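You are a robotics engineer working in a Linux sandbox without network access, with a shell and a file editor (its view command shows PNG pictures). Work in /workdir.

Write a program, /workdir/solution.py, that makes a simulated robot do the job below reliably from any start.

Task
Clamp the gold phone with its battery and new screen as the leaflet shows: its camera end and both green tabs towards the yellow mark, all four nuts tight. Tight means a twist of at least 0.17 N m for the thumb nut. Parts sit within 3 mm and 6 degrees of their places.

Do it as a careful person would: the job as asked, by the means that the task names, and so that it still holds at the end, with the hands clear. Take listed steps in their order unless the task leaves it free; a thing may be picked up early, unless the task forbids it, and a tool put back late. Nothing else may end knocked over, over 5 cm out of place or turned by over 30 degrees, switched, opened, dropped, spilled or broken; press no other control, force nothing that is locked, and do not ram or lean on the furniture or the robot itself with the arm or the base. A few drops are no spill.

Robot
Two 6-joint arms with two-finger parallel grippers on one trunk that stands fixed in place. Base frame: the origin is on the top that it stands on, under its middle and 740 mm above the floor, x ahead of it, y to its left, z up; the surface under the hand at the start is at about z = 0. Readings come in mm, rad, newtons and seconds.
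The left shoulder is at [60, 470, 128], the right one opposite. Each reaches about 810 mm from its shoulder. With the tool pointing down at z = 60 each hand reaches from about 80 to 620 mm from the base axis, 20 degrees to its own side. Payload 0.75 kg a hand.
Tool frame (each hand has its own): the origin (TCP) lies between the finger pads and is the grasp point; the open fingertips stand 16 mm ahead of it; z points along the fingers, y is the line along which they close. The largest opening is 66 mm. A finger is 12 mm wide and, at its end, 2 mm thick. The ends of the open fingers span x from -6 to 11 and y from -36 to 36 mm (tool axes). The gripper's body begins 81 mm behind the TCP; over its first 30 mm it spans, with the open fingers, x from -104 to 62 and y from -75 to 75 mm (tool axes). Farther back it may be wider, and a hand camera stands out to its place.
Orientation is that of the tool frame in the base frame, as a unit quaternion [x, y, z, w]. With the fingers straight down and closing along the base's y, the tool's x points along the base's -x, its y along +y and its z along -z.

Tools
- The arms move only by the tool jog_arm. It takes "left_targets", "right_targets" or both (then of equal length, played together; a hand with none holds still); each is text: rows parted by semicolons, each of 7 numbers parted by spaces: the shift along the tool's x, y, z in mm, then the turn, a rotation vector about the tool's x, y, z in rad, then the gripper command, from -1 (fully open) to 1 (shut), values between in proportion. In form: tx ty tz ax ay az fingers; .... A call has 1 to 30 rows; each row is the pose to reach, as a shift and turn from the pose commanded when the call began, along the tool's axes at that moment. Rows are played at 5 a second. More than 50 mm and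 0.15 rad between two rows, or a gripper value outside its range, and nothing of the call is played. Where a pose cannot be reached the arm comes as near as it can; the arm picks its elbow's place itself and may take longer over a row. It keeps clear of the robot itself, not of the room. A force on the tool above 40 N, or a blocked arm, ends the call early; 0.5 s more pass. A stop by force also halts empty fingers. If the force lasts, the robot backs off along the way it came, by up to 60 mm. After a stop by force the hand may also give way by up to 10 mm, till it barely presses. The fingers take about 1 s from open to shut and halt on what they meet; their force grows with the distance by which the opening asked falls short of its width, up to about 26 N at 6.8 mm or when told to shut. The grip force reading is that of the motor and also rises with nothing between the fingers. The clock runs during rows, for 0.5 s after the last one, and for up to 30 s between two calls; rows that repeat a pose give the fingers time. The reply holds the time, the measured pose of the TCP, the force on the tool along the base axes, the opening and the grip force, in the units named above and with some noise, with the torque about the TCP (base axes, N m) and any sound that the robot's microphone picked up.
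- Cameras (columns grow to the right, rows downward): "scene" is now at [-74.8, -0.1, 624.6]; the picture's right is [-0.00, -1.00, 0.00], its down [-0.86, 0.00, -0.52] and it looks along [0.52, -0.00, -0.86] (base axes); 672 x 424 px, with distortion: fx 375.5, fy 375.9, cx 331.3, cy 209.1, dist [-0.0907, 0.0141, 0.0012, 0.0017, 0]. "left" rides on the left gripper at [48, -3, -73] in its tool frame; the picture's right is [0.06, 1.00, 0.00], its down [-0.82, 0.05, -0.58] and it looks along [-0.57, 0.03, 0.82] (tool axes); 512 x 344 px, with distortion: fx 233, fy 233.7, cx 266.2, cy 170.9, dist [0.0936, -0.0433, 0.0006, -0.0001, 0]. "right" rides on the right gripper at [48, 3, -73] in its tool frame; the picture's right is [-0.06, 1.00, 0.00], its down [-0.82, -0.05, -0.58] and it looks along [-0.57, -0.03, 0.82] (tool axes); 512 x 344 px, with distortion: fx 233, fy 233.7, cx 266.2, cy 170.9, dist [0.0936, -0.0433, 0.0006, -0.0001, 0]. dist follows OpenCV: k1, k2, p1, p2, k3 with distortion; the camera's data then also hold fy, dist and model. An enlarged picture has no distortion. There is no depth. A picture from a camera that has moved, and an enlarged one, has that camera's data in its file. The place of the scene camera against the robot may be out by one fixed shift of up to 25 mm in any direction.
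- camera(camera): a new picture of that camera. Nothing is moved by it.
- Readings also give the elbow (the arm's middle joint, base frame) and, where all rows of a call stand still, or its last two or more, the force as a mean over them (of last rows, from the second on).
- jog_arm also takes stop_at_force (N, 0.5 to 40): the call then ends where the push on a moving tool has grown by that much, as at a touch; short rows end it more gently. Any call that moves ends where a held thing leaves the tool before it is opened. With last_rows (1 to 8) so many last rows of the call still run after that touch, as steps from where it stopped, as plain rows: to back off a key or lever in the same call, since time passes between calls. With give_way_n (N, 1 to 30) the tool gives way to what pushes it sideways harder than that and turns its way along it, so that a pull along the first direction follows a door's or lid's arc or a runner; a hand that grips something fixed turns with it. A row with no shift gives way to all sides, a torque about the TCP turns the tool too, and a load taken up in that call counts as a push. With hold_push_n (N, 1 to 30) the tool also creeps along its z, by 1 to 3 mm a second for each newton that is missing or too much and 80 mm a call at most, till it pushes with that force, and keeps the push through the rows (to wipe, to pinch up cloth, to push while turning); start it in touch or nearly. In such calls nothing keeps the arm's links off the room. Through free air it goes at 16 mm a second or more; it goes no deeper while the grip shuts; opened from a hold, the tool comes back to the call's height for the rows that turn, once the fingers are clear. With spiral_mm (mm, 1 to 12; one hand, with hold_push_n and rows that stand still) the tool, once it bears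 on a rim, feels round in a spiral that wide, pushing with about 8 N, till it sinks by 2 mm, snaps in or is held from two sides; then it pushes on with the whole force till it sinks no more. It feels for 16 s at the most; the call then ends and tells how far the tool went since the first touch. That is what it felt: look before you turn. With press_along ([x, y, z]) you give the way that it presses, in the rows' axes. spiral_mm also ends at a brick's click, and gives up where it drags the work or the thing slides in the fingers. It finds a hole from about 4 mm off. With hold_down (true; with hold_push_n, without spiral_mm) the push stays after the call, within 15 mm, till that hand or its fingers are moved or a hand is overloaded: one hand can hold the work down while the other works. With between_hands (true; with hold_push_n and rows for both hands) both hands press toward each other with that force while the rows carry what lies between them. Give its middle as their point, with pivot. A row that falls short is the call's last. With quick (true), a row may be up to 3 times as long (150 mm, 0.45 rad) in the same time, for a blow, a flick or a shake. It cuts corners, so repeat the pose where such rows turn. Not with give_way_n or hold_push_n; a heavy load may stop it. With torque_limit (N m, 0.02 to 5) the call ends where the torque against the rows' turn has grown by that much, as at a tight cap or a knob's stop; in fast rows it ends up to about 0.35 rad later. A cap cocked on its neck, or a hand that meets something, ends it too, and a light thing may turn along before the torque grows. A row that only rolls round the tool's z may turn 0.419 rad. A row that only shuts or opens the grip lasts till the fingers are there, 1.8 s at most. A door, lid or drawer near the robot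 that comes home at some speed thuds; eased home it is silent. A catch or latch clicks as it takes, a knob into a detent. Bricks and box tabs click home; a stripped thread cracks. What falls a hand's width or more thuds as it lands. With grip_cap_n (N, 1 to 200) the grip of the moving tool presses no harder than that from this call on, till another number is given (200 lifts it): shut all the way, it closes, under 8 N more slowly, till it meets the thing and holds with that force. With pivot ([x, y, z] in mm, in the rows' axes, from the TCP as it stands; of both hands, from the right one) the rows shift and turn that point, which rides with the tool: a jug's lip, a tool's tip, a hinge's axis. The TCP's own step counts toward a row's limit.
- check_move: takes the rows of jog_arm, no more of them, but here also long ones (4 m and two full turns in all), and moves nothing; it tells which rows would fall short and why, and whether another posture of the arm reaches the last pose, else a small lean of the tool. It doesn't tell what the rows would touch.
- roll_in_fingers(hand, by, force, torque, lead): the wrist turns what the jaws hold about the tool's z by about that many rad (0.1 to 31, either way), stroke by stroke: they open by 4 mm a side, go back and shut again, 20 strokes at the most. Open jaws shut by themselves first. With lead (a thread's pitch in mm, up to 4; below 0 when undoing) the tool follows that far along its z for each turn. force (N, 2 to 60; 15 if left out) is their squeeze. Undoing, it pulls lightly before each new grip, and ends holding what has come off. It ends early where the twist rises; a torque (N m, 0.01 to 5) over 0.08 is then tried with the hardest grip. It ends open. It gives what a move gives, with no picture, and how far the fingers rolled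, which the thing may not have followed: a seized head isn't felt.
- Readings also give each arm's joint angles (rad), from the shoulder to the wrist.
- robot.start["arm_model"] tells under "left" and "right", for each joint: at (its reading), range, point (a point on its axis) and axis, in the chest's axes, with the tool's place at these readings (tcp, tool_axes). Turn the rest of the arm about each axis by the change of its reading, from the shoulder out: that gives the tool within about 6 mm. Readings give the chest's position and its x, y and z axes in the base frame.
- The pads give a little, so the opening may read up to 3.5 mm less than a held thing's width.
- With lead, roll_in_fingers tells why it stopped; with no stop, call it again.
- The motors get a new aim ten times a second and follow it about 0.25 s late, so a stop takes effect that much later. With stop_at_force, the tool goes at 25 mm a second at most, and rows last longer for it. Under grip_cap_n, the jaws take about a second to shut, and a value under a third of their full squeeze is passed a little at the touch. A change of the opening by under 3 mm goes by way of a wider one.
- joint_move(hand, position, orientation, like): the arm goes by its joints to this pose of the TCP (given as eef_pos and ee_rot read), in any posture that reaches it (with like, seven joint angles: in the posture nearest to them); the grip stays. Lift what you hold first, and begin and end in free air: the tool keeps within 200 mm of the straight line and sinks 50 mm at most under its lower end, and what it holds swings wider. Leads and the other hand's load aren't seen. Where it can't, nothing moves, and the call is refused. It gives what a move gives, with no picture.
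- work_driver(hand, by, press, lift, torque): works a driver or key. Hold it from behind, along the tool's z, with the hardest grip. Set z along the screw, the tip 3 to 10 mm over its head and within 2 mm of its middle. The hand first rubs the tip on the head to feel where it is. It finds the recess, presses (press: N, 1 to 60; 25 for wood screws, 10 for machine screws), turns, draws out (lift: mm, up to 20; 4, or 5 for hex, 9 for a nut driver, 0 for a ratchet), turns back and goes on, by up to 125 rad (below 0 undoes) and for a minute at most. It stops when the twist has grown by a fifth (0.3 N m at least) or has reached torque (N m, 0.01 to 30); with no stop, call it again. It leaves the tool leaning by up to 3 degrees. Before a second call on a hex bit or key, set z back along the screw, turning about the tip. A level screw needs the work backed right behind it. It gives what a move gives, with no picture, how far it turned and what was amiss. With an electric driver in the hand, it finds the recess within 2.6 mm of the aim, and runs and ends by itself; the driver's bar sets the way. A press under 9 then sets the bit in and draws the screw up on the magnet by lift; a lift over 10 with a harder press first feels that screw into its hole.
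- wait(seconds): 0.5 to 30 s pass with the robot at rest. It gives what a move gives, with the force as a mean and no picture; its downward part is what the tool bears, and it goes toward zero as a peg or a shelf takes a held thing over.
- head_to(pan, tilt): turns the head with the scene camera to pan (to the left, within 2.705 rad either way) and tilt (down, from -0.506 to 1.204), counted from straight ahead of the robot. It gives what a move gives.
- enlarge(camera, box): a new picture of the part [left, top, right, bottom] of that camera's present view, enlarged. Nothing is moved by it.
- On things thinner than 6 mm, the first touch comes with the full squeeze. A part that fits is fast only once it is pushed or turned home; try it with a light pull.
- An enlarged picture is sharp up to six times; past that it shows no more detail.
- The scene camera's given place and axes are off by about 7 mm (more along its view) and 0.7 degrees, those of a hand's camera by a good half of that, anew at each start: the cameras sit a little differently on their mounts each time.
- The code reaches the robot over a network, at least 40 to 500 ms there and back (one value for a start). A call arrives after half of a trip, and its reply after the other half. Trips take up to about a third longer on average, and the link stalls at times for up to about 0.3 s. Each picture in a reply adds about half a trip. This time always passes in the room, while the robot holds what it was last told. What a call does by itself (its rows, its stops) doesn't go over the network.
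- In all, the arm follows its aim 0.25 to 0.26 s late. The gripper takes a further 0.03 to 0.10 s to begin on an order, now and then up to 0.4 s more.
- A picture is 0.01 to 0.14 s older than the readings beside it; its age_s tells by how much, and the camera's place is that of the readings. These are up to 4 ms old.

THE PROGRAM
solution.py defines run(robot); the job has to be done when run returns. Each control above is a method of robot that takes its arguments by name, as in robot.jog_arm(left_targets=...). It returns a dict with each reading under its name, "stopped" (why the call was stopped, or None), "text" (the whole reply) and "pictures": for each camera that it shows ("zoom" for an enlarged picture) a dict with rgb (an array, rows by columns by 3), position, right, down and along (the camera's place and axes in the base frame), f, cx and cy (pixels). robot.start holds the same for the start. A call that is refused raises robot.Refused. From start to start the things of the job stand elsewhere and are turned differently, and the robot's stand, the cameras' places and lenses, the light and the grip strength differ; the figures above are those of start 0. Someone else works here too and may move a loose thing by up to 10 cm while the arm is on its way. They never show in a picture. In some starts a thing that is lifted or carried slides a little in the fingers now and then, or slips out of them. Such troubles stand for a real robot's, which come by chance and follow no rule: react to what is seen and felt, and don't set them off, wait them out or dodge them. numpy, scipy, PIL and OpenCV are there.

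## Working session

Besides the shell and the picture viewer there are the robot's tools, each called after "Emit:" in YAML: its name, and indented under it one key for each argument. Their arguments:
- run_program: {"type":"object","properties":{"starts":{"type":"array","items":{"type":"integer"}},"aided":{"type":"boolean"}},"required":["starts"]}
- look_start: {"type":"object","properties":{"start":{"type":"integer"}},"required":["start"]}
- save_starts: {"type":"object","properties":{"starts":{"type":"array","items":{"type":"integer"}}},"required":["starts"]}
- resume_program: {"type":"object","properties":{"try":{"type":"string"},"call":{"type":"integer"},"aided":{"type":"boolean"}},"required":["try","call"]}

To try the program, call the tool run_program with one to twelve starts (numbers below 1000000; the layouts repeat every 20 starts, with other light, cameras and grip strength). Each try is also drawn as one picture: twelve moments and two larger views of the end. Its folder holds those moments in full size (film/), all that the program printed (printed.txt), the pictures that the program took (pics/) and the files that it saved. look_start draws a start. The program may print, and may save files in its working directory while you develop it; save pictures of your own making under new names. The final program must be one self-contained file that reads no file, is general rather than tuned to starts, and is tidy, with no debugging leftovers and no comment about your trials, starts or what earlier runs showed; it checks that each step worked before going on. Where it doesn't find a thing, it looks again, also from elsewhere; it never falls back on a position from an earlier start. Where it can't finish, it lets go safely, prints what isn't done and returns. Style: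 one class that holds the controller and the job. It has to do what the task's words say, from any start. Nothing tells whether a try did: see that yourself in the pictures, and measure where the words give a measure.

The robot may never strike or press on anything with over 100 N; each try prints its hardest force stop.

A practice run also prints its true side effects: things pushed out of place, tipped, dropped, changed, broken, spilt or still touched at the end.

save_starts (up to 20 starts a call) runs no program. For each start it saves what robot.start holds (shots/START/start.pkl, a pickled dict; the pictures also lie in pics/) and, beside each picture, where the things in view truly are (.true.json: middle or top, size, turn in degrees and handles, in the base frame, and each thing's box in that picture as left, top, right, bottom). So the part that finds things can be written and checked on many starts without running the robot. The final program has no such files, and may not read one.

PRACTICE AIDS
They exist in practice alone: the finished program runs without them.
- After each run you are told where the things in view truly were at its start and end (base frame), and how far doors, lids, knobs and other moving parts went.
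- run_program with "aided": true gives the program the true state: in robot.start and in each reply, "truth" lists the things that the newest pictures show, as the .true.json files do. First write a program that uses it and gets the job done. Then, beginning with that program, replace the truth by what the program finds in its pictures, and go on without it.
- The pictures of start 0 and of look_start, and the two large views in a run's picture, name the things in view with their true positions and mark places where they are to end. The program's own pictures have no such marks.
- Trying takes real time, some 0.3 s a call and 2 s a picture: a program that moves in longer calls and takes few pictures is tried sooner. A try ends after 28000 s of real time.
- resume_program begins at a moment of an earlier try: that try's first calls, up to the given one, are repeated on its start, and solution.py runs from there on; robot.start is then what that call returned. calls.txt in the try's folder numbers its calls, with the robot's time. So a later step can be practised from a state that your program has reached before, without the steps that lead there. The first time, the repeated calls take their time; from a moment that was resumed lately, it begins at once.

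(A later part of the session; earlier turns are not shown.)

View /workdir/tmp/m0.png

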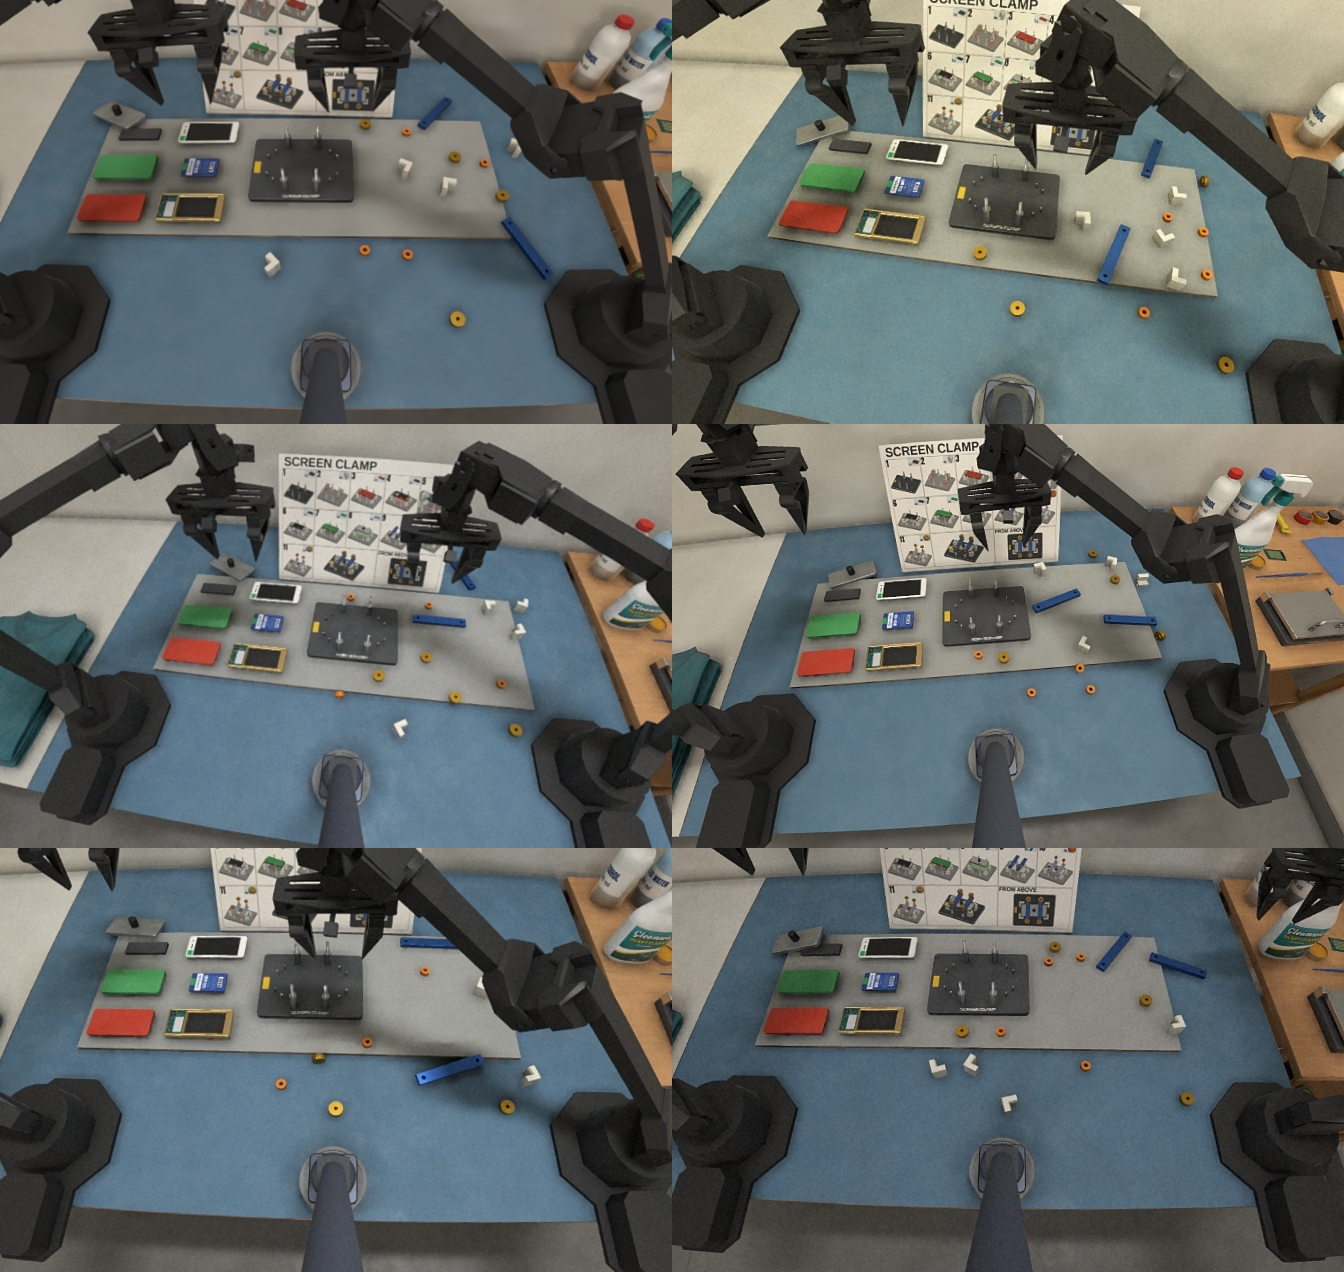

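View /workdir/tmp/m6.png

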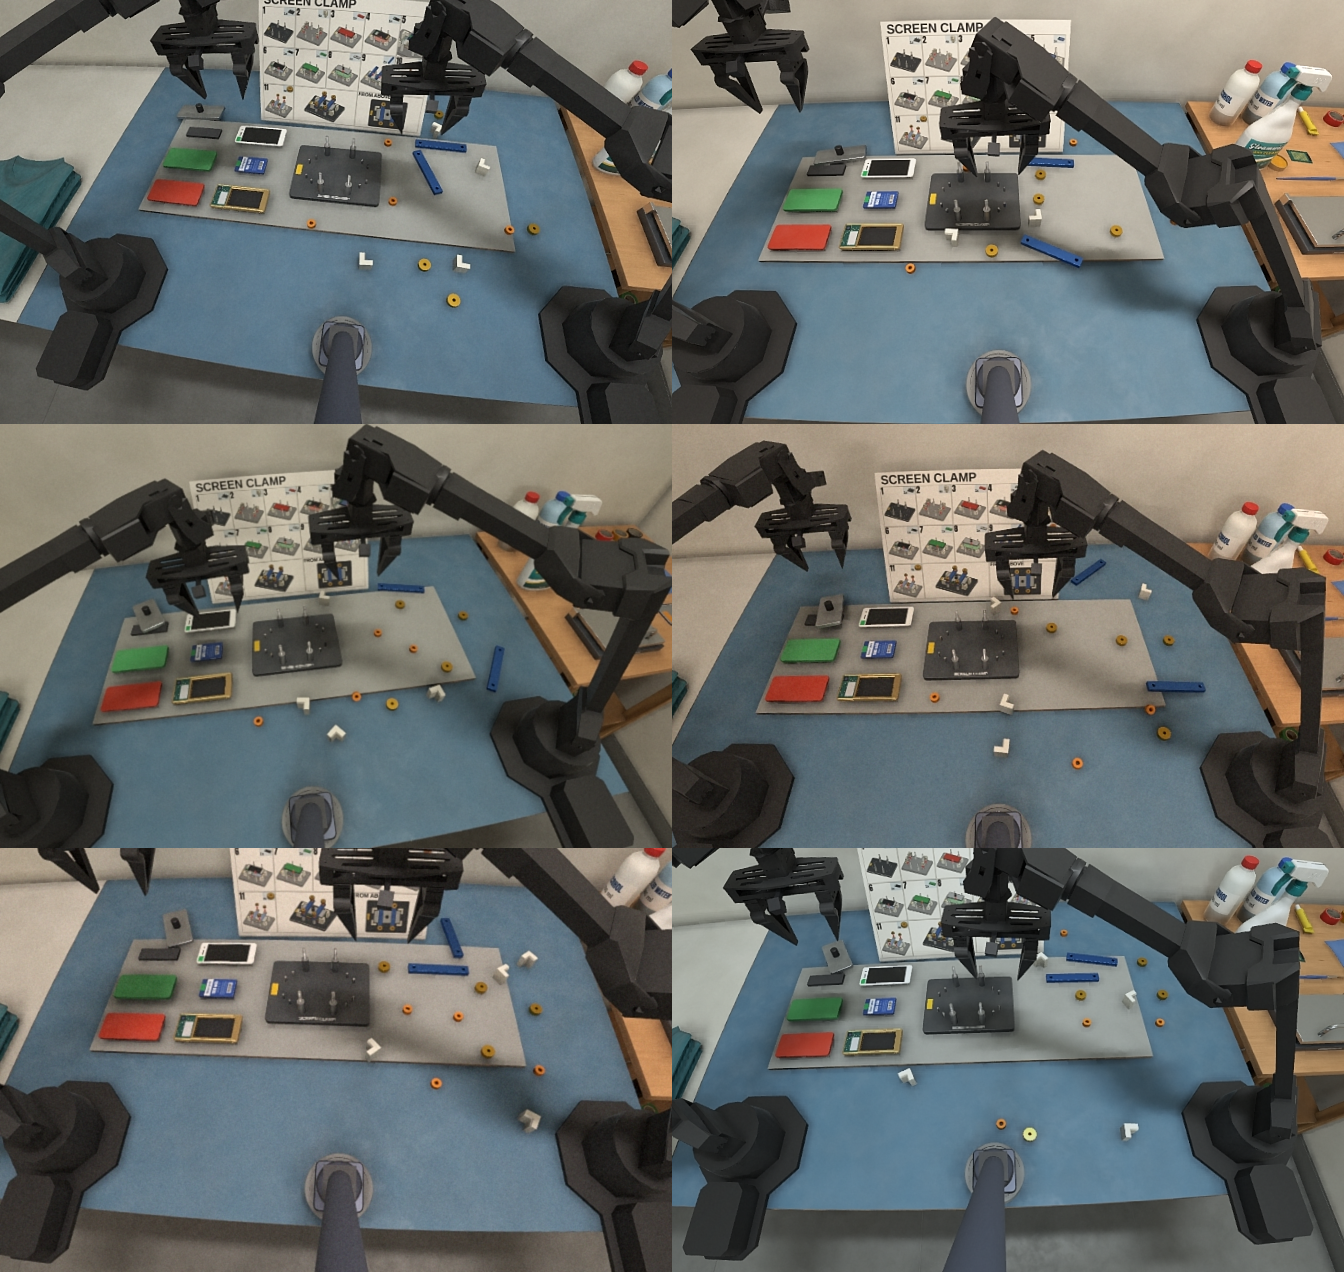

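```bash
cd /workdir && python3 -c "
import json
for s in range(20):
    t={}
    for c in ('scene','left','right'):
        for x in json.load(open(f'shots/{s}/pics/000_{c}.true.json'))['things']:
            t[(x['name'],tuple(x['centre']))]=x
    print(s, ' | '.join('%s %s y%d t%d'%(x['name'].split()[-1],','.join(str(int(v)) for v in x['centre']),x['yaw'],x['tilt']) for x in t.values()))
print({x['name']:x['size'] for x in t.values()})
"
cat > solution.py <<'E'
import numpy as np
def run(robot):
    r=robot.head_to(pan=0.0,tilt=0.8)
    print(r['text'])
    p=robot.camera(camera='scene')
    print(p['text'], p['pictures'].keys())
    for box in ([230,60,450,200],[250,60,362,131],[330,60,442,131],[250,130,362,201],[330,130,442,201],[250,200,420,310]):
        z=robot.enlarge(camera='scene',box=box)
        print(z['text'], {k:(v if k!='rgb' else v.shape) for k,v in z['pictures']['zoom'].items()})
E
```

```text
0 stop 167,97,14 y-136 t0 | stop 368,-148,22 y-116 t0 | stop 435,-394,14 y-113 t0 | stop 326,-230,22 y-11 t0 | mat 277,411,19 y-90 t0 | battery 372,256,18 y-90 t0 | body 277,256,20 y-90 t0 | screen 467,256,18 y-90 t0 | pad 372,411,20 y-90 t0 | plate 528,479,22 y-118 t10 | bar 205,-360,10 y27 t8 | bar 537,-239,11 y141 t6 | ring 474,-167,13 y-7 t0 | ring 192,-142,5 y-178 t0 | ring 200,-66,5 y-180 t0 | ring 393,-320,13 y119 t0
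1 stop 324,-246,22 y119 t0 | stop 338,-96,22 y-86 t0 | stop 243,-262,22 y78 t0 | stop 425,-284,22 y92 t0 | mat 277,411,19 y-90 t0 | battery 372,256,18 y-90 t0 | body 277,256,20 y-90 t0 | screen 467,256,18 y-90 t0 | pad 372,411,20 y-90 t0 | plate 509,497,21 y116 t7 | bar 284,-157,13 y160 t0 | bar 532,-247,11 y-20 t6 | ring 377,-263,13 y29 t0 | ring 182,-206,5 y-75 t0 | ring 353,-329,13 y-96 t0 | ring 263,-322,13 y-136 t0
2 stop 361,-379,22 y-165 t0 | stop 106,-107,14 y29 t0 | stop 453,-414,14 y163 t0 | stop 426,-325,22 y6 t0 | mat 227,361,19 y-90 t0 | battery 322,206,18 y-90 t0 | body 227,206,20 y-90 t0 | screen 417,206,18 y-90 t0 | pad 322,361,20 y-90 t0 | plate 503,351,19 y62 t5 | bar 378,-200,13 y90 t0 | bar 559,-276,5 y-157 t0 | ring 166,19,8 y-85 t90 | ring 425,17,13 y122 t0 | ring 422,-177,13 y-58 t0 | ring 225,-323,13 y132 t0
3 stop 442,-147,22 y-77 t0 | stop 395,-414,13 y-179 t90 | stop 449,-338,22 y-114 t0 | stop 216,-213,22 y54 t0 | mat 227,361,19 y-90 t0 | battery 322,206,18 y-90 t0 | body 227,206,20 y-90 t0 | screen 417,206,18 y-90 t0 | pad 322,361,20 y-90 t0 | plate 489,348,19 y-70 t7 | bar 278,-342,13 y82 t0 | bar 349,-176,13 y-70 t0 | ring 218,22,13 y124 t0 | ring 119,-208,5 y87 t0 | ring 170,-195,9 y109 t36 | ring 124,-83,5 y113 t0
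4 stop 187,-341,14 y-163 t0 | stop 371,-284,22 y65 t0 | stop 500,-300,22 y-65 t0 | mat 277,411,19 y-90 t0 | battery 372,256,18 y-90 t0 | body 277,256,20 y-90 t0 | screen 467,256,18 y-90 t0 | pad 372,411,20 y-90 t0 | plate 534,456,19 y83 t9 | bar 199,-203,9 y109 t8 | bar 492,-194,13 y-90 t0 | ring 164,94,5 y6 t0 | ring 403,-371,5 y36 t0 | ring 415,-176,13 y31 t0 | ring 247,-56,13 y-62 t0 | nut 215,31,12 y97 t90
5 stop 181,117,14 y108 t0 | stop 187,54,14 y62 t0 | stop 112,-13,14 y15 t0 | stop 274,-328,22 y-170 t0 | mat 277,411,19 y-90 t0 | battery 372,256,18 y-90 t0 | body 277,256,20 y-90 t0 | screen 467,256,18 y-90 t0 | pad 372,411,20 y-90 t0 | plate 493,475,26 y91 t11 | bar 434,-375,10 y-108 t5 | bar 467,-239,13 y143 t0 | ring 446,-163,13 y174 t0 | ring 258,6,13 y94 t0 | ring 432,-93,13 y-106 t0 | ring 193,-151,5 y-151 t0
6 stop 167,-29,14 y94 t0 | stop 183,-219,14 y86 t0 | stop 541,-182,14 y-118 t0 | stop 430,-288,22 y70 t0 | mat 277,411,19 y-90 t0 | battery 372,256,18 y-90 t0 | body 277,256,20 y-90 t0 | screen 467,256,18 y-90 t0 | pad 372,411,20 y-90 t0 | plate 546,449,18 y-87 t9 | bar 407,-157,13 y23 t0 | bar 492,-194,13 y-90 t0 | ring 273,-330,13 y79 t0 | ring 237,90,13 y73 t0 | ring 485,-63,13 y-169 t0 | ring 314,-79,13 y-153 t0
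7 stop 372,-388,14 y144 t0 | stop 318,-78,22 y-177 t0 | stop 272,92,22 y-94 t0 | mat 277,411,19 y-90 t0 | battery 372,256,18 y-90 t0 | body 277,256,20 y-90 t0 | screen 467,256,18 y-90 t0 | pad 372,411,20 y-90 t0 | plate 520,389,22 y102 t12 | bar 245,-108,13 y-116 t0 | bar 486,-123,13 y86 t0 | ring 212,170,5 y-117 t0 | ring 469,71,13 y176 t0 | ring 563,-198,5 y-164 t0 | nut 244,11,15 y-3 t0 | nut 443,-102,15 y-118 t0
8 stop 211,-3,14 y-98 t0 | stop 140,-61,14 y-49 t0 | stop 198,-282,14 y-79 t0 | stop 497,-85,22 y71 t0 | mat 277,361,19 y-90 t0 | battery 372,206,18 y-90 t0 | body 277,206,20 y-90 t0 | screen 467,206,18 y-90 t0 | pad 372,361,20 y-90 t0 | plate 514,373,25 y29 t10 | bar 246,-448,5 y146 t0 | bar 516,-294,13 y-102 t0 | ring 319,-269,13 y146 t0 | ring 194,90,5 y-115 t0 | ring 221,-116,9 y-153 t43 | ring 375,-197,13 y106 t0
9 stop 488,2,22 y-137 t0 | stop 536,-382,14 y65 t0 | stop 233,-23,22 y69 t0 | stop 150,-9,14 y172 t0 | mat 277,411,19 y-90 t0 | battery 372,256,18 y-90 t0 | body 277,256,20 y-90 t0 | screen 467,256,18 y-90 t0 | pad 372,411,20 y-90 t0 | plate 494,400,28 y16 t13 | bar 266,-372,10 y-91 t5 | bar 622,-254,5 y131 t0 | ring 480,-47,13 y88 t0 | ring 255,122,13 y60 t0 | ring 219,-303,9 y82 t32 | ring 120,-143,5 y71 t0
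10 stop 240,-49,22 y-140 t0 | stop 428,-326,22 y33 t0 | stop 119,-317,14 y-119 t0 | stop 477,-392,14 y-52 t0 | mat 277,411,19 y-90 t0 | battery 372,256,18 y-90 t0 | body 277,256,20 y-90 t0 | screen 467,256,18 y-90 t0 | pad 372,411,20 y-90 t0 | plate 552,392,19 y23 t5 | bar 442,-194,13 y-90 t0 | bar 540,-235,11 y-174 t5 | ring 325,-221,13 y142 t0 | ring 186,-167,5 y144 t0 | ring 219,-363,5 y-55 t0 | ring 337,-123,13 y137 t0
11 stop 190,172,14 y-65 t0 | stop 365,-317,22 y27 t0 | stop 489,-121,22 y-53 t0 | stop 65,-251,14 y-3 t0 | mat 277,411,19 y-90 t0 | battery 372,256,18 y-90 t0 | body 277,256,20 y-90 t0 | screen 467,256,18 y-90 t0 | pad 372,411,20 y-90 t0 | plate 550,403,19 y27 t5 | bar 442,-194,13 y-90 t0 | bar 501,-251,13 y-100 t0 | ring 312,-377,5 y130 t0 | ring 312,-208,13 y39 t0 | ring 606,-196,5 y32 t0 | ring 94,-13,5 y-68 t0
12 stop 344,-272,22 y1 t0 | stop 217,-367,13 y-101 t90 | stop 312,-215,22 y25 t0 | stop 233,-252,22 y148 t0 | mat 277,411,19 y-90 t0 | battery 372,256,18 y-90 t0 | body 277,256,20 y-90 t0 | screen 467,256,18 y-90 t0 | pad 372,411,20 y-90 t0 | plate 518,484,23 y74 t12 | bar 442,-194,13 y-90 t0 | bar 482,-302,13 y-158 t0 | ring 462,-81,13 y-95 t0 | ring 576,-238,5 y156 t0 | ring 240,-389,5 y-52 t0 | ring 301,-327,13 y94 t0
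13 stop 473,-77,22 y176 t0 | stop 369,-224,22 y-169 t0 | stop 295,-99,22 y76 t0 | stop 77,-253,14 y51 t0 | mat 277,411,19 y-90 t0 | battery 372,256,18 y-90 t0 | body 277,256,20 y-90 t0 | screen 467,256,18 y-90 t0 | pad 372,411,20 y-90 t0 | plate 502,464,26 y-164 t11 | bar 262,-356,11 y-112 t6 | bar 492,-194,13 y-90 t0 | ring 190,91,5 y-93 t0 | ring 562,-229,5 y-69 t0 | ring 147,-163,5 y-133 t0 | ring 472,-323,13 y-108 t0
14 stop 128,-93,14 y-22 t0 | stop 501,-248,22 y75 t0 | stop 430,-441,14 y-113 t0 | stop 444,-156,22 y-91 t0 | mat 277,361,19 y-90 t0 | battery 372,206,18 y-90 t0 | body 277,206,20 y-90 t0 | screen 467,206,18 y-90 t0 | pad 372,361,20 y-90 t0 | plate 489,420,27 y41 t13 | bar 442,-320,13 y-90 t0 | bar 319,-387,13 y-173 t0 | ring 567,-286,5 y145 t0 | ring 219,-274,9 y-28 t34 | ring 606,-259,5 y-176 t0 | ring 378,-462,5 y109 t0
15 stop 346,-122,22 y134 t0 | stop 188,-4,14 y103 t0 | stop 557,-280,14 y112 t0 | stop 496,-426,14 y60 t0 | mat 277,411,19 y-90 t0 | battery 372,256,18 y-90 t0 | body 277,256,20 y-90 t0 | screen 467,256,18 y-90 t0 | pad 372,411,20 y-90 t0 | plate 544,374,22 y13 t7 | bar 465,-233,13 y-47 t0 | bar 440,-332,13 y6 t0 | ring 255,-20,13 y148 t0 | ring 433,-145,13 y-139 t0 | ring 477,-68,13 y-117 t0 | ring 341,-332,13 y-32 t0
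16 stop 488,50,22 y-145 t0 | stop 463,-288,22 y174 t0 | stop 185,-217,14 y158 t0 | stop 598,-222,14 y67 t0 | mat 277,411,19 y-90 t0 | battery 372,256,18 y-90 t0 | body 277,256,20 y-90 t0 | screen 467,255,18 y-86 t0 | pad 372,411,20 y-90 t0 | plate 555,321,19 y-177 t5 | bar 331,-156,13 y-96 t0 | bar 433,-168,13 y-167 t0 | ring 106,-281,5 y-41 t0 | ring 546,-198,5 y51 t0 | ring 194,-365,5 y113 t0 | ring 337,-336,13 y-54 t0
17 stop 136,192,14 y107 t0 | stop 349,-164,22 y58 t0 | stop 77,-48,14 y149 t0 | stop 226,-161,22 y81 t0 | mat 227,411,19 y-90 t0 | battery 322,256,18 y-90 t0 | body 227,256,20 y-90 t0 | screen 417,256,18 y-90 t0 | pad 322,411,20 y-90 t0 | plate 463,419,25 y-16 t10 | bar 386,-367,11 y94 t5 | bar 408,-135,13 y82 t0 | ring 278,-213,13 y31 t0 | ring 224,17,13 y101 t0 | ring 348,-329,13 y179 t0 | ring 238,-87,13 y129 t0
18 stop 246,-212,22 y-128 t0 | stop 137,-231,14 y-26 t0 | stop 315,-89,22 y160 t0 | stop 195,-196,22 y9 t0 | mat 227,411,19 y-90 t0 | battery 322,256,18 y-90 t0 | body 227,256,20 y-90 t0 | screen 417,256,18 y-90 t0 | pad 322,411,20 y-90 t0 | plate 505,395,19 y21 t5 | bar 173,44,13 y27 t7 | bar 418,-251,13 y98 t0 | ring 217,-23,13 y-84 t0 | ring 369,-144,13 y-1 t0 | ring 338,-346,9 y-82 t38 | ring 201,-347,9 y35 t32
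19 stop 284,-288,22 y-92 t0 | stop 238,-6,22 y-64 t0 | stop 472,-81,22 y91 t0 | stop 367,-362,22 y-64 t0 | mat 277,361,19 y-90 t0 | battery 372,206,18 y-90 t0 | body 277,206,20 y-90 t0 | screen 467,206,18 y-90 t0 | pad 372,361,20 y-90 t0 | plate 504,349,26 y-7 t11 | bar 188,-94,10 y-169 t4 | bar 492,-244,13 y-90 t0 | ring 389,-241,13 y87 t0 | ring 377,-164,13 y-35 t0 | ring 173,-30,5 y-118 t0 | ring 129,-211,5 y88 t0
{'corner stop': [25.0, 25.0, 28.0], 'silicone mat': [124.0, 58.0, 5.0], 'blue battery': [72.0, 44.0, 5.0], 'gold phone body': [124.0, 58.0, 8.0], 'new screen': [124.0, 58.0, 3.0], 'foam pad': [124.0, 58.0, 8.0], 'pressure plate': [124.0, 58.0, 28.0], 'cross bar': [126.0, 20.0, 10.0], 'buffer ring': [18.0, 18.0, 10.0]}
```

Emit:
run_program:
  starts: [5]
  aided: true

```text
start 5: the program ran to its end; ended at 4 s after 8 calls; force stops 0; side effects: none; picture: runs/003_start5/film.png
truly, at the start (base frame, mm): corner stop middle [181.0, 117.0, 14.0], turned 108.0 degrees; corner stop middle [187.0, 54.0, 14.0], turned 62.0 degrees; corner stop middle [112.0, -13.0, 14.0], turned 15.0 degrees; corner stop middle [274.0, -328.0, 22.0], turned -170.0 degrees; silicone mat middle [277.0, 411.0, 19.0], turned -90.0 degrees; blue battery middle [372.0, 256.0, 18.0], turned -90.0 degrees; gold phone body middle [277.0, 256.0, 20.0], turned -90.0 degrees; new screen middle [467.0, 256.0, 18.0], turned -90.0 degrees; foam pad middle [372.0, 411.0, 20.0], turned -90.0 degrees; pressure plate middle [493.0, 475.0, 26.0], turned 91.0 degrees; cross bar middle [434.0, -375.0, 10.0], turned -108.0 degrees; cross bar middle [467.0, -239.0, 13.0], turned 143.0 degrees; buffer ring middle [446.0, -163.0, 13.0], turned 174.0 degrees; buffer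 ring middle [258.0, 6.0, 13.0], turned 94.0 degrees; buffer ring middle [432.0, -93.0, 13.0], turned -106.0 degrees; buffer ring middle [193.0, -151.0, 5.0], turned -151.0 degrees
truly, at the end (base frame, mm): corner stop middle [181.0, 117.0, 14.0], turned 108.0 degrees; corner stop middle [187.0, 54.0, 14.0], turned 62.0 degrees; corner stop middle [112.0, -13.0, 14.0], turned 15.0 degrees; corner stop middle [274.0, -328.0, 22.0], turned -170.0 degrees; silicone mat middle [277.0, 411.0, 19.0], turned -90.0 degrees; blue battery middle [372.0, 256.0, 18.0], turned -90.0 degrees; gold phone body middle [277.0, 256.0, 20.0], turned -90.0 degrees; new screen middle [467.0, 256.0, 18.0], turned -90.0 degrees; foam pad middle [372.0, 411.0, 20.0], turned -90.0 degrees; pressure plate middle [493.0, 475.0, 26.0], turned 91.0 degrees; cross bar middle [434.0, -375.0, 10.0], turned -108.0 degrees; cross bar middle [467.0, -239.0, 13.0], turned 143.0 degrees; buffer ring middle [446.0, -163.0, 13.0], turned 174.0 degrees; buffer ring middle [258.0, 6.0, 13.0], turned 94.0 degrees; buffer ring middle [432.0, -93.0, 13.0], turned -106.0 degrees; buffer ring middle [193.0, -151.0, 5.0], turned -151.0 degrees
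 1.29, -0.002, 1.967, 0.637]
left_elbow: [84.1, 452.0, 432.0]
right_eef_pos: [394.5, -468.9, 201.8]
right_ee_rot: [-0.004, 1.0, -0.001, -0.01]
right_wrist_force: [-1.5, 0.1, -0.9]
right_torque: [0.0, -0.09, 0.0]
right_finger_gap: 65.9
right_gripper_force: 0.1
right_joint angles: [0.003, -0.065, 0.0, 1.735, -0.002, 1.492, -0.005]
right_elbow: [100.0, -470.0, 431.0]
chest position: [-0.1, -0.0, 128.0]
chest axes: [[1.0, 0.0, 0.0], [0.0, 1.0, 0.0], [0.0, 0.0, 1.0]]
head pan, tilt: [0.0, 0.801]
taken dict_keys(['scene'])
2.94 times; it has an f, cx and cy of its own {'position': array([-5.63e+01,  1.00e-01,  6.46e+02]), 'right': array([ 7.e-04, -1.e+00,  0.e+00]), 'down': array([-7.178e-01, -5.000e-04, -6.963e-01]), 'along': array([ 6.963e-01,  5.000e-04, -7.178e-01]), 'f': 1058.9, 'cx': 310.2, 'cy': 449.1, 'age_s': 0.048, 'rgb': (422, 672, 3)}
5.71 times; it has an f, cx and cy of its own {'position': array([-5.63e+01,  1.00e-01,  6.46e+02]), 'right': array([ 7.e-04, -1.e+00,  0.e+00]), 'down': array([-7.178e-01, -5.000e-04, -6.963e-01]), 'along': array([ 6.963e-01,  5.000e-04, -7.178e-01]), 'f': 2059.0, 'cx': 484.9, 'cy': 870.2, 'age_s': 0.025, 'rgb': (422, 672, 3)}
5.68 times; it has an f, cx and cy of its own {'position': array([-5.63e+01,  1.00e-01,  6.46e+02]), 'right': array([ 7.e-04, -1.e+00,  0.e+00]), 'down': array([-7.178e-01, -5.000e-04, -6.963e-01]), 'along': array([ 6.963e-01,  5.000e-04, -7.178e-01]), 'f': 2049.0, 'cx': 18.2, 'cy': 868.1, 'age_s': 0.025, 'rgb': (422, 672, 3)}
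5.89 times; it has an f, cx and cy of its own {'position': array([-5.63e+01,  1.00e-01,  6.46e+02]), 'right': array([ 7.e-04, -1.e+00,  0.e+00]), 'down': array([-7.178e-01, -5.000e-04, -6.963e-01]), 'along': array([ 6.963e-01,  5.000e-04, -7.178e-01]), 'f': 2121.8, 'cx': 487.0, 'cy': 470.1, 'age_s': 0.044, 'rgb': (422, 672, 3)}
5.87 times; it has an f, cx and cy of its own {'position': array([-5.63e+01,  1.00e-01,  6.46e+02]), 'right': array([ 7.e-04, -1.e+00,  0.e+00]), 'down': array([-7.178e-01, -5.000e-04, -6.963e-01]), 'along': array([ 6.963e-01,  5.000e-04, -7.178e-01]), 'f': 2116.5, 'cx': 11.2, 'cy': 470.0, 'age_s': 0.044, 'rgb': (422, 672, 3)}
3.80 times; it has an f, cx and cy of its own {'position': array([-5.63e+01,  1.00e-01,  6.46e+02]), 'right': array([ 7.e-04, -1.e+00,  0.e+00]), 'down': array([-7.178e-01, -5.000e-04, -6.963e-01]), 'along': array([ 6.963e-01,  5.000e-04, -7.178e-01]), 'f': 1371.0, 'cx': 322.1, 'cy': 34.5, 'age_s': 0.031, 'rgb': (422, 672, 3)}
```

```bash
cd /workdir && ls -R runs/003_start5 | head -60; cat runs/003_start5/calls.txt; python3 -c "
from PIL import Image
import glob, numpy as np
fs=sorted(glob.glob('runs/003_start5/pics/*zoom*.png'))
print(fs)
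ims=[np.array(Image.open(f).convert('RGB')) for f in fs]
m=np.vstack([np.hstack(ims[i:i+2]) for i in (0,2,4)])
Image.fromarray(m).save('tmp/a.png')
"
```

```text
runs/003_start5:
calls.txt
film
film.png
pics
printed.txt
solution.py

runs/003_start5/film:
00_0s.png
01_0s.png
02_0s.png
03_2s.png
04_2s.png
05_2s.png
06_2s.png
07_2s.png
08_2s.png
09_4s.png
10_4s.png
11_4s.png

runs/003_start5/pics:
000_left.json
000_left.png
000_right.json
000_right.png
000_scene.json
000_scene.png
002_scene.json
002_scene.png
003_zoom.json
003_zoom.png
004_zoom.json
004_zoom.png
005_zoom.json
005_zoom.png
006_zoom.json
006_zoom.png
007_zoom.json
007_zoom.png
008_zoom.json
008_zoom.png
1 1.3 s head_to
2 1.5 s camera
3 1.8 s enlarge
4 2.1 s enlarge
5 2.5 s enlarge
6 2.8 s enlarge
7 3.1 s enlarge
8 3.4 s enlarge
['runs/003_start5/pics/003_zoom.png', 'runs/003_start5/pics/004_zoom.png', 'runs/003_start5/pics/005_zoom.png', 'runs/003_start5/pics/006_zoom.png', 'runs/003_start5/pics/007_zoom.png', 'runs/003_start5/pics/008_zoom.png']
```

View /workdir/tmp/a.png

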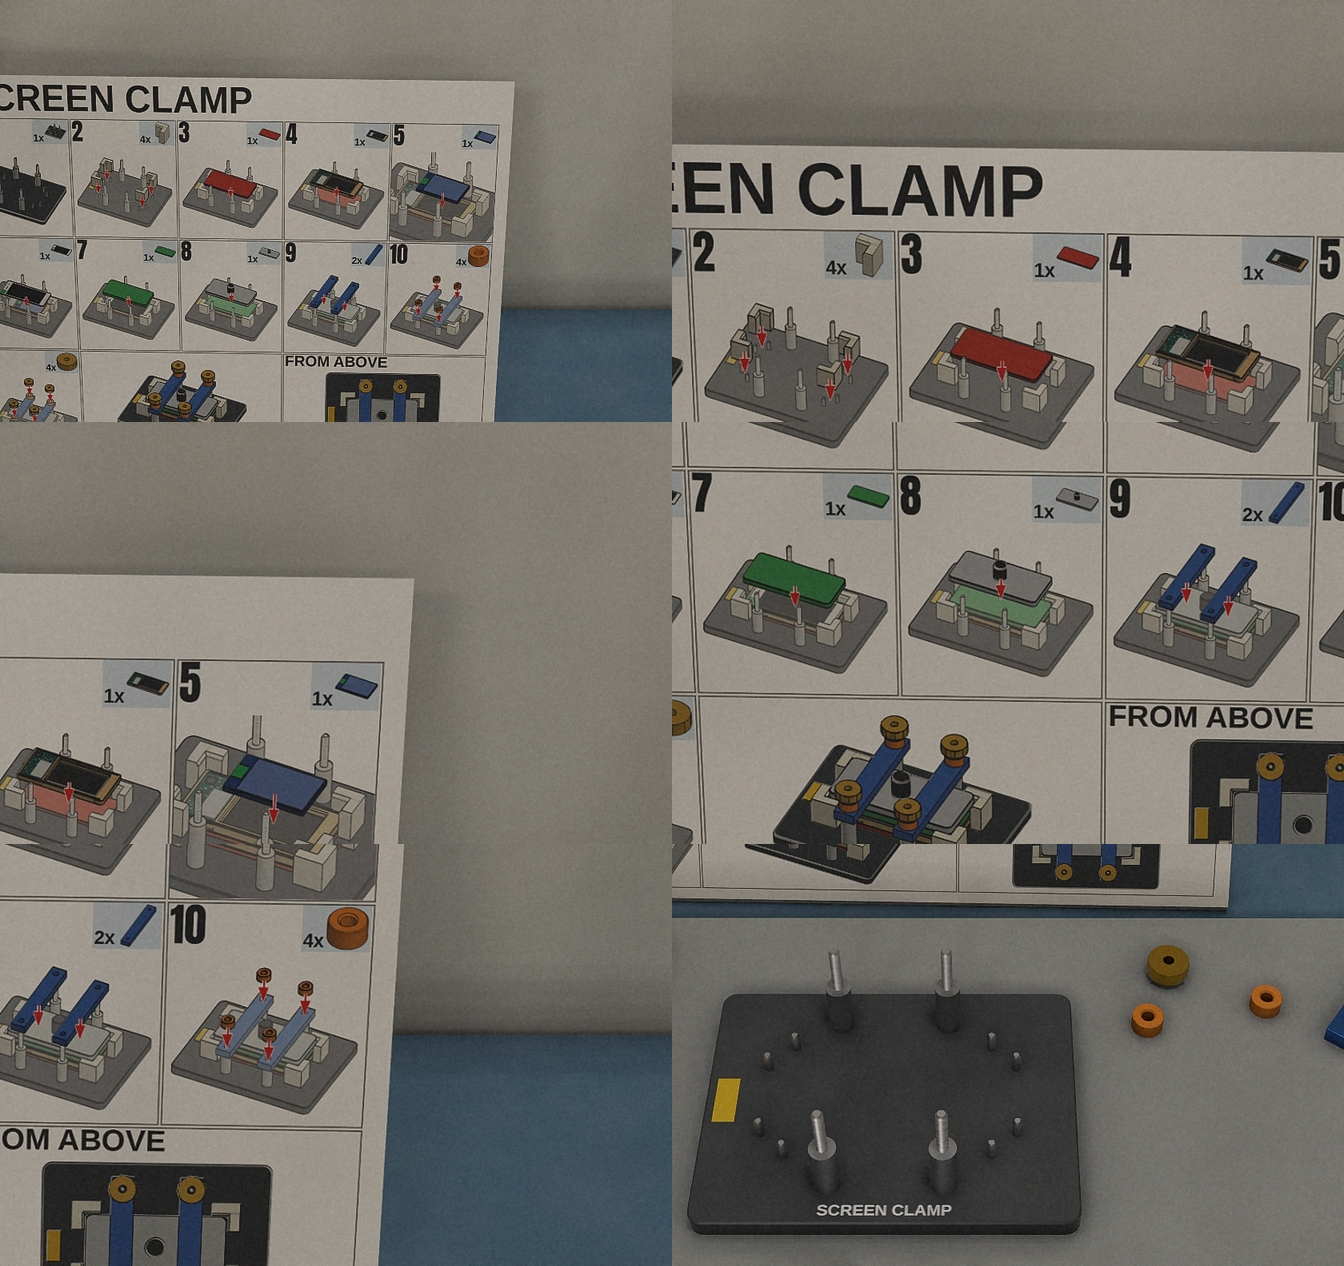

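```bash
cd /workdir && cat > solution.py <<'E'
import numpy as np
def box_at(p, P, w=112):
    d=np.array(P,float)-p['position']
    u=p['cx']+p['f']*(d@p['right'])/(d@p['along']); v=p['cy']+p['f']*(d@p['down'])/(d@p['along'])
    h=w*424/672
    return [int(u-w/2),int(v-h/2),int(u+w/2),int(v+h/2)]
def run(robot):
    r=robot.head_to(pan=0.0,tilt=0.8)
    p=robot.camera(camera='scene')
    for box in ([205,95,317,166],[205,160,317,231],[290,160,402,231]):
        z=robot.enlarge(camera='scene',box=box)
    r=robot.head_to(pan=0.6,tilt=0.9)
    p=robot.camera(camera='scene')['pictures']['scene']
    for P in ([277,256,20],[372,256,20],[467,256,20],[480,440,20],[320,411,20],[184,85,14],[112,-13,14]):
        z=robot.enlarge(camera='scene',box=box_at(p,P))
    print(z.keys(), z['truth'])
E
cat > mont.py <<'E'
import sys, numpy as np
from PIL import Image, ImageDraw
def mont(fs, out, cols=2, scale=1.0, label=True):
    ims=[Image.open(f).convert('RGB') for f in fs]
    w=max(i.width for i in ims); h=max(i.height for i in ims)
    w=int(w*scale); h=int(h*scale)
    rows=(len(ims)+cols-1)//cols
    m=Image.new('RGB',(w*cols,h*rows))
    for k,(i,f) in enumerate(zip(ims,fs)):
        i=i.resize((int(i.width*scale),int(i.height*scale)),Image.LANCZOS)
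        if label: ImageDraw.Draw(i).text((3,3),f.split('/')[-1][:-4],fill=(255,255,0))
        m.paste(i,((k%cols)*w,(k//cols)*h))
    m.save(out)
if __name__=='__main__':
    mont(sys.argv[3:],'tmp/a.png',int(sys.argv[1]),float(sys.argv[2]))
E
```

```text
(no output)
```

Emit:
run_program:
  starts: [5]
  aided: true

```text
start 5: the program crashed; ended at 7 s after 14 calls; force stops 0; side effects: none; picture: runs/004_start5/film.png
truly, at the start (base frame, mm): corner stop middle [181.0, 117.0, 14.0], turned 108.0 degrees; corner stop middle [187.0, 54.0, 14.0], turned 62.0 degrees; corner stop middle [112.0, -13.0, 14.0], turned 15.0 degrees; corner stop middle [274.0, -328.0, 22.0], turned -170.0 degrees; silicone mat middle [277.0, 411.0, 19.0], turned -90.0 degrees; blue battery middle [372.0, 256.0, 18.0], turned -90.0 degrees; gold phone body middle [277.0, 256.0, 20.0], turned -90.0 degrees; new screen middle [467.0, 256.0, 18.0], turned -90.0 degrees; foam pad middle [372.0, 411.0, 20.0], turned -90.0 degrees; pressure plate middle [493.0, 475.0, 26.0], turned 91.0 degrees; cross bar middle [434.0, -375.0, 10.0], turned -108.0 degrees; cross bar middle [467.0, -239.0, 13.0], turned 143.0 degrees; buffer ring middle [446.0, -163.0, 13.0], turned 174.0 degrees; buffer ring middle [258.0, 6.0, 13.0], turned 94.0 degrees; buffer ring middle [432.0, -93.0, 13.0], turned -106.0 degrees; buffer ring middle [193.0, -151.0, 5.0], turned -151.0 degrees
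truly, at the end (base frame, mm): corner stop middle [181.0, 117.0, 14.0], turned 108.0 degrees; corner stop middle [187.0, 54.0, 14.0], turned 62.0 degrees; corner stop middle [112.0, -13.0, 14.0], turned 15.0 degrees; corner stop middle [274.0, -328.0, 22.0], turned -170.0 degrees; silicone mat middle [277.0, 411.0, 19.0], turned -90.0 degrees; blue battery middle [372.0, 256.0, 18.0], turned -90.0 degrees; gold phone body middle [277.0, 256.0, 20.0], turned -90.0 degrees; new screen middle [467.0, 256.0, 18.0], turned -90.0 degrees; foam pad middle [372.0, 411.0, 20.0], turned -90.0 degrees; pressure plate middle [493.0, 475.0, 26.0], turned 91.0 degrees; cross bar middle [434.0, -375.0, 10.0], turned -108.0 degrees; cross bar middle [467.0, -239.0, 13.0], turned 143.0 degrees; buffer ring middle [446.0, -163.0, 13.0], turned 174.0 degrees; buffer ring middle [258.0, 6.0, 13.0], turned 94.0 degrees; buffer ring middle [432.0, -93.0, 13.0], turned -106.0 degrees; buffer ring middle [193.0, -151.0, 5.0], turned -151.0 degrees
Traceback (most recent call last):
  File "solution.py", line 15, in run
    z=robot.enlarge(camera='scene',box=box_at(p,P))
Refused: 432 is not a number from 0 to 424
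```

```bash
cd /workdir && python3 mont.py 2 1 $(ls runs/004_start5/pics/*zoom.png | head -8)
```

```text
(no output)
```

View /workdir/tmp/a.png

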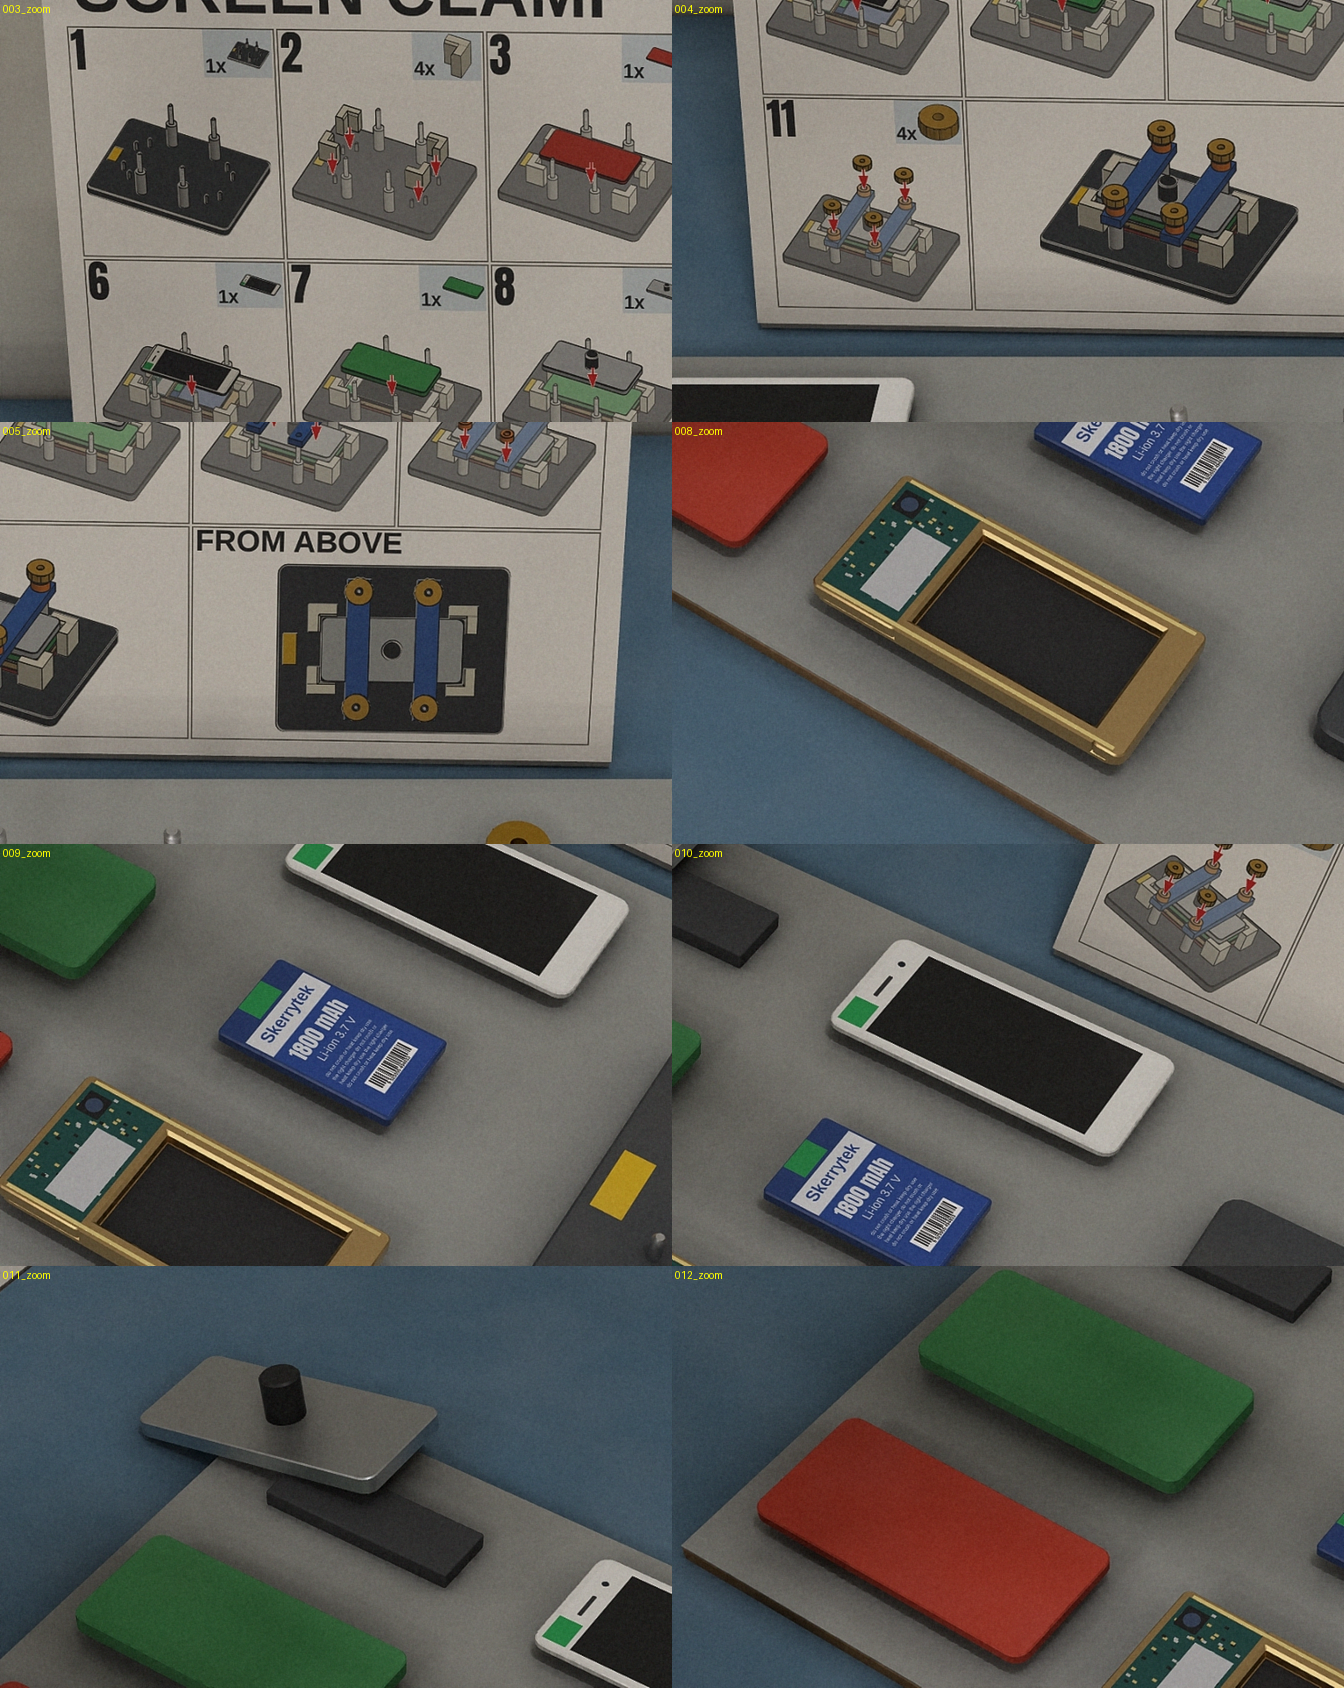

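```bash
cd /workdir && cat > exp_head.py <<'E'
import numpy as np, pickle, time
from scipy.spatial.transform import Rotation as Rot
np.set_printoptions(precision=2,suppress=True,linewidth=200)
DOWN=np.diag([-1.,1,-1])
def down(yaw=0,pitch=0):
    return Rot.from_euler('z',yaw,degrees=True).as_matrix()@Rot.from_euler('y',pitch,degrees=True).as_matrix()@DOWN
class B:
    def __init__(s,robot):
        s.r=robot; s.last=robot.start; s.log=[]
        s.cmd={h:s.pose(h) for h in('left','right')}
        s.g={'left':-1,'right':-1}
    def pose(s,h):
        return np.array(s.last[h+'_eef_pos'],float),Rot.from_quat(s.last[h+'_ee_rot']).as_matrix()
    def call(s,name,**k):
        t=time.time()
        r=getattr(s.r,name)(**k)
        if 'time_s' in r and 'left_eef_pos' in r: s.last=r
        s.log.append((name,k,{a:b for a,b in r.items() if a!='pictures'},{a:{c:d for c,d in b.items() if c!='rgb'} for a,b in r.get('pictures',{}).items()},time.time()-t,dict(s.cmd)))
        return r
    def move(s,h,p,R,g=None,step=30,hold=0,**k):
        p0,R0=s.cmd[h]
        if g is not None: s.g[h]=g
        d=R0.T@(np.array(p,float)-p0); w=Rot.from_matrix(R0.T@R).as_rotvec()
        n=int(max(1,np.ceil(np.linalg.norm(d)/step),np.ceil(np.linalg.norm(w)/0.14)))
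        rows=[np.r_[d*i/n,w*i/n,s.g[h]] for i in list(range(1,n+1))+[n]*hold]
        s.cmd[h]=(np.array(p,float),R)
        return s.call('jog_arm',**{h+'_targets':';'.join(' '.join('%.4f'%v for v in r) for r in rows)},**k)
    def err(s,h):
        p,R=s.pose(h); p0,R0=s.cmd[h]
        return p-p0, np.degrees(Rot.from_matrix(R@R0.T).as_rotvec())
    def save(s): pickle.dump(s.log,open('log.pkl','wb'))
E
cat exp_head.py > solution.py; cat >> solution.py <<'E'
def run(robot):
    b=B(robot)
    h='right'
    r=b.move(h,[380,0,200],down(0))
    print(r['text'],r['pictures'].keys())
    for p,yaw in (([380,0,200],0),([380,0,120],0),([380,0,120],45),([380,0,120],90),([380,0,120],-45),([380,0,120],-90),([380,0,120],180-1),([380,0,120],90),([380,0,120],0)):
        r=b.move(h,p,down(yaw)); print(p,yaw,*b.err(h),r[h+'_wrist_force'],r[h+'_joint angles'],r['time_s'],r['stopped'])
        b.call('camera',camera=h)
    p=np.array([380,0,120.])
    for ax in range(3):
        for st in [1]*8+[-1]*12+[1]*4:
            p[ax]+=st
            r=b.move(h,p,down(0)); print(ax,p,*b.err(h),r[h+'_wrist_force'])
    for g in(0,0.5,1):
        r=b.move(h,p,down(0),g=g); print(r[h+'_finger_gap'],r[h+'_gripper_force'])
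        b.call('camera',camera=h)
    b.call('enlarge',camera=h,box=[200,80,330,168])
    print([(l[0],round(l[4],2)) for l in b.log[:8]])
    b.save()
E
```

```text
(no output)
```

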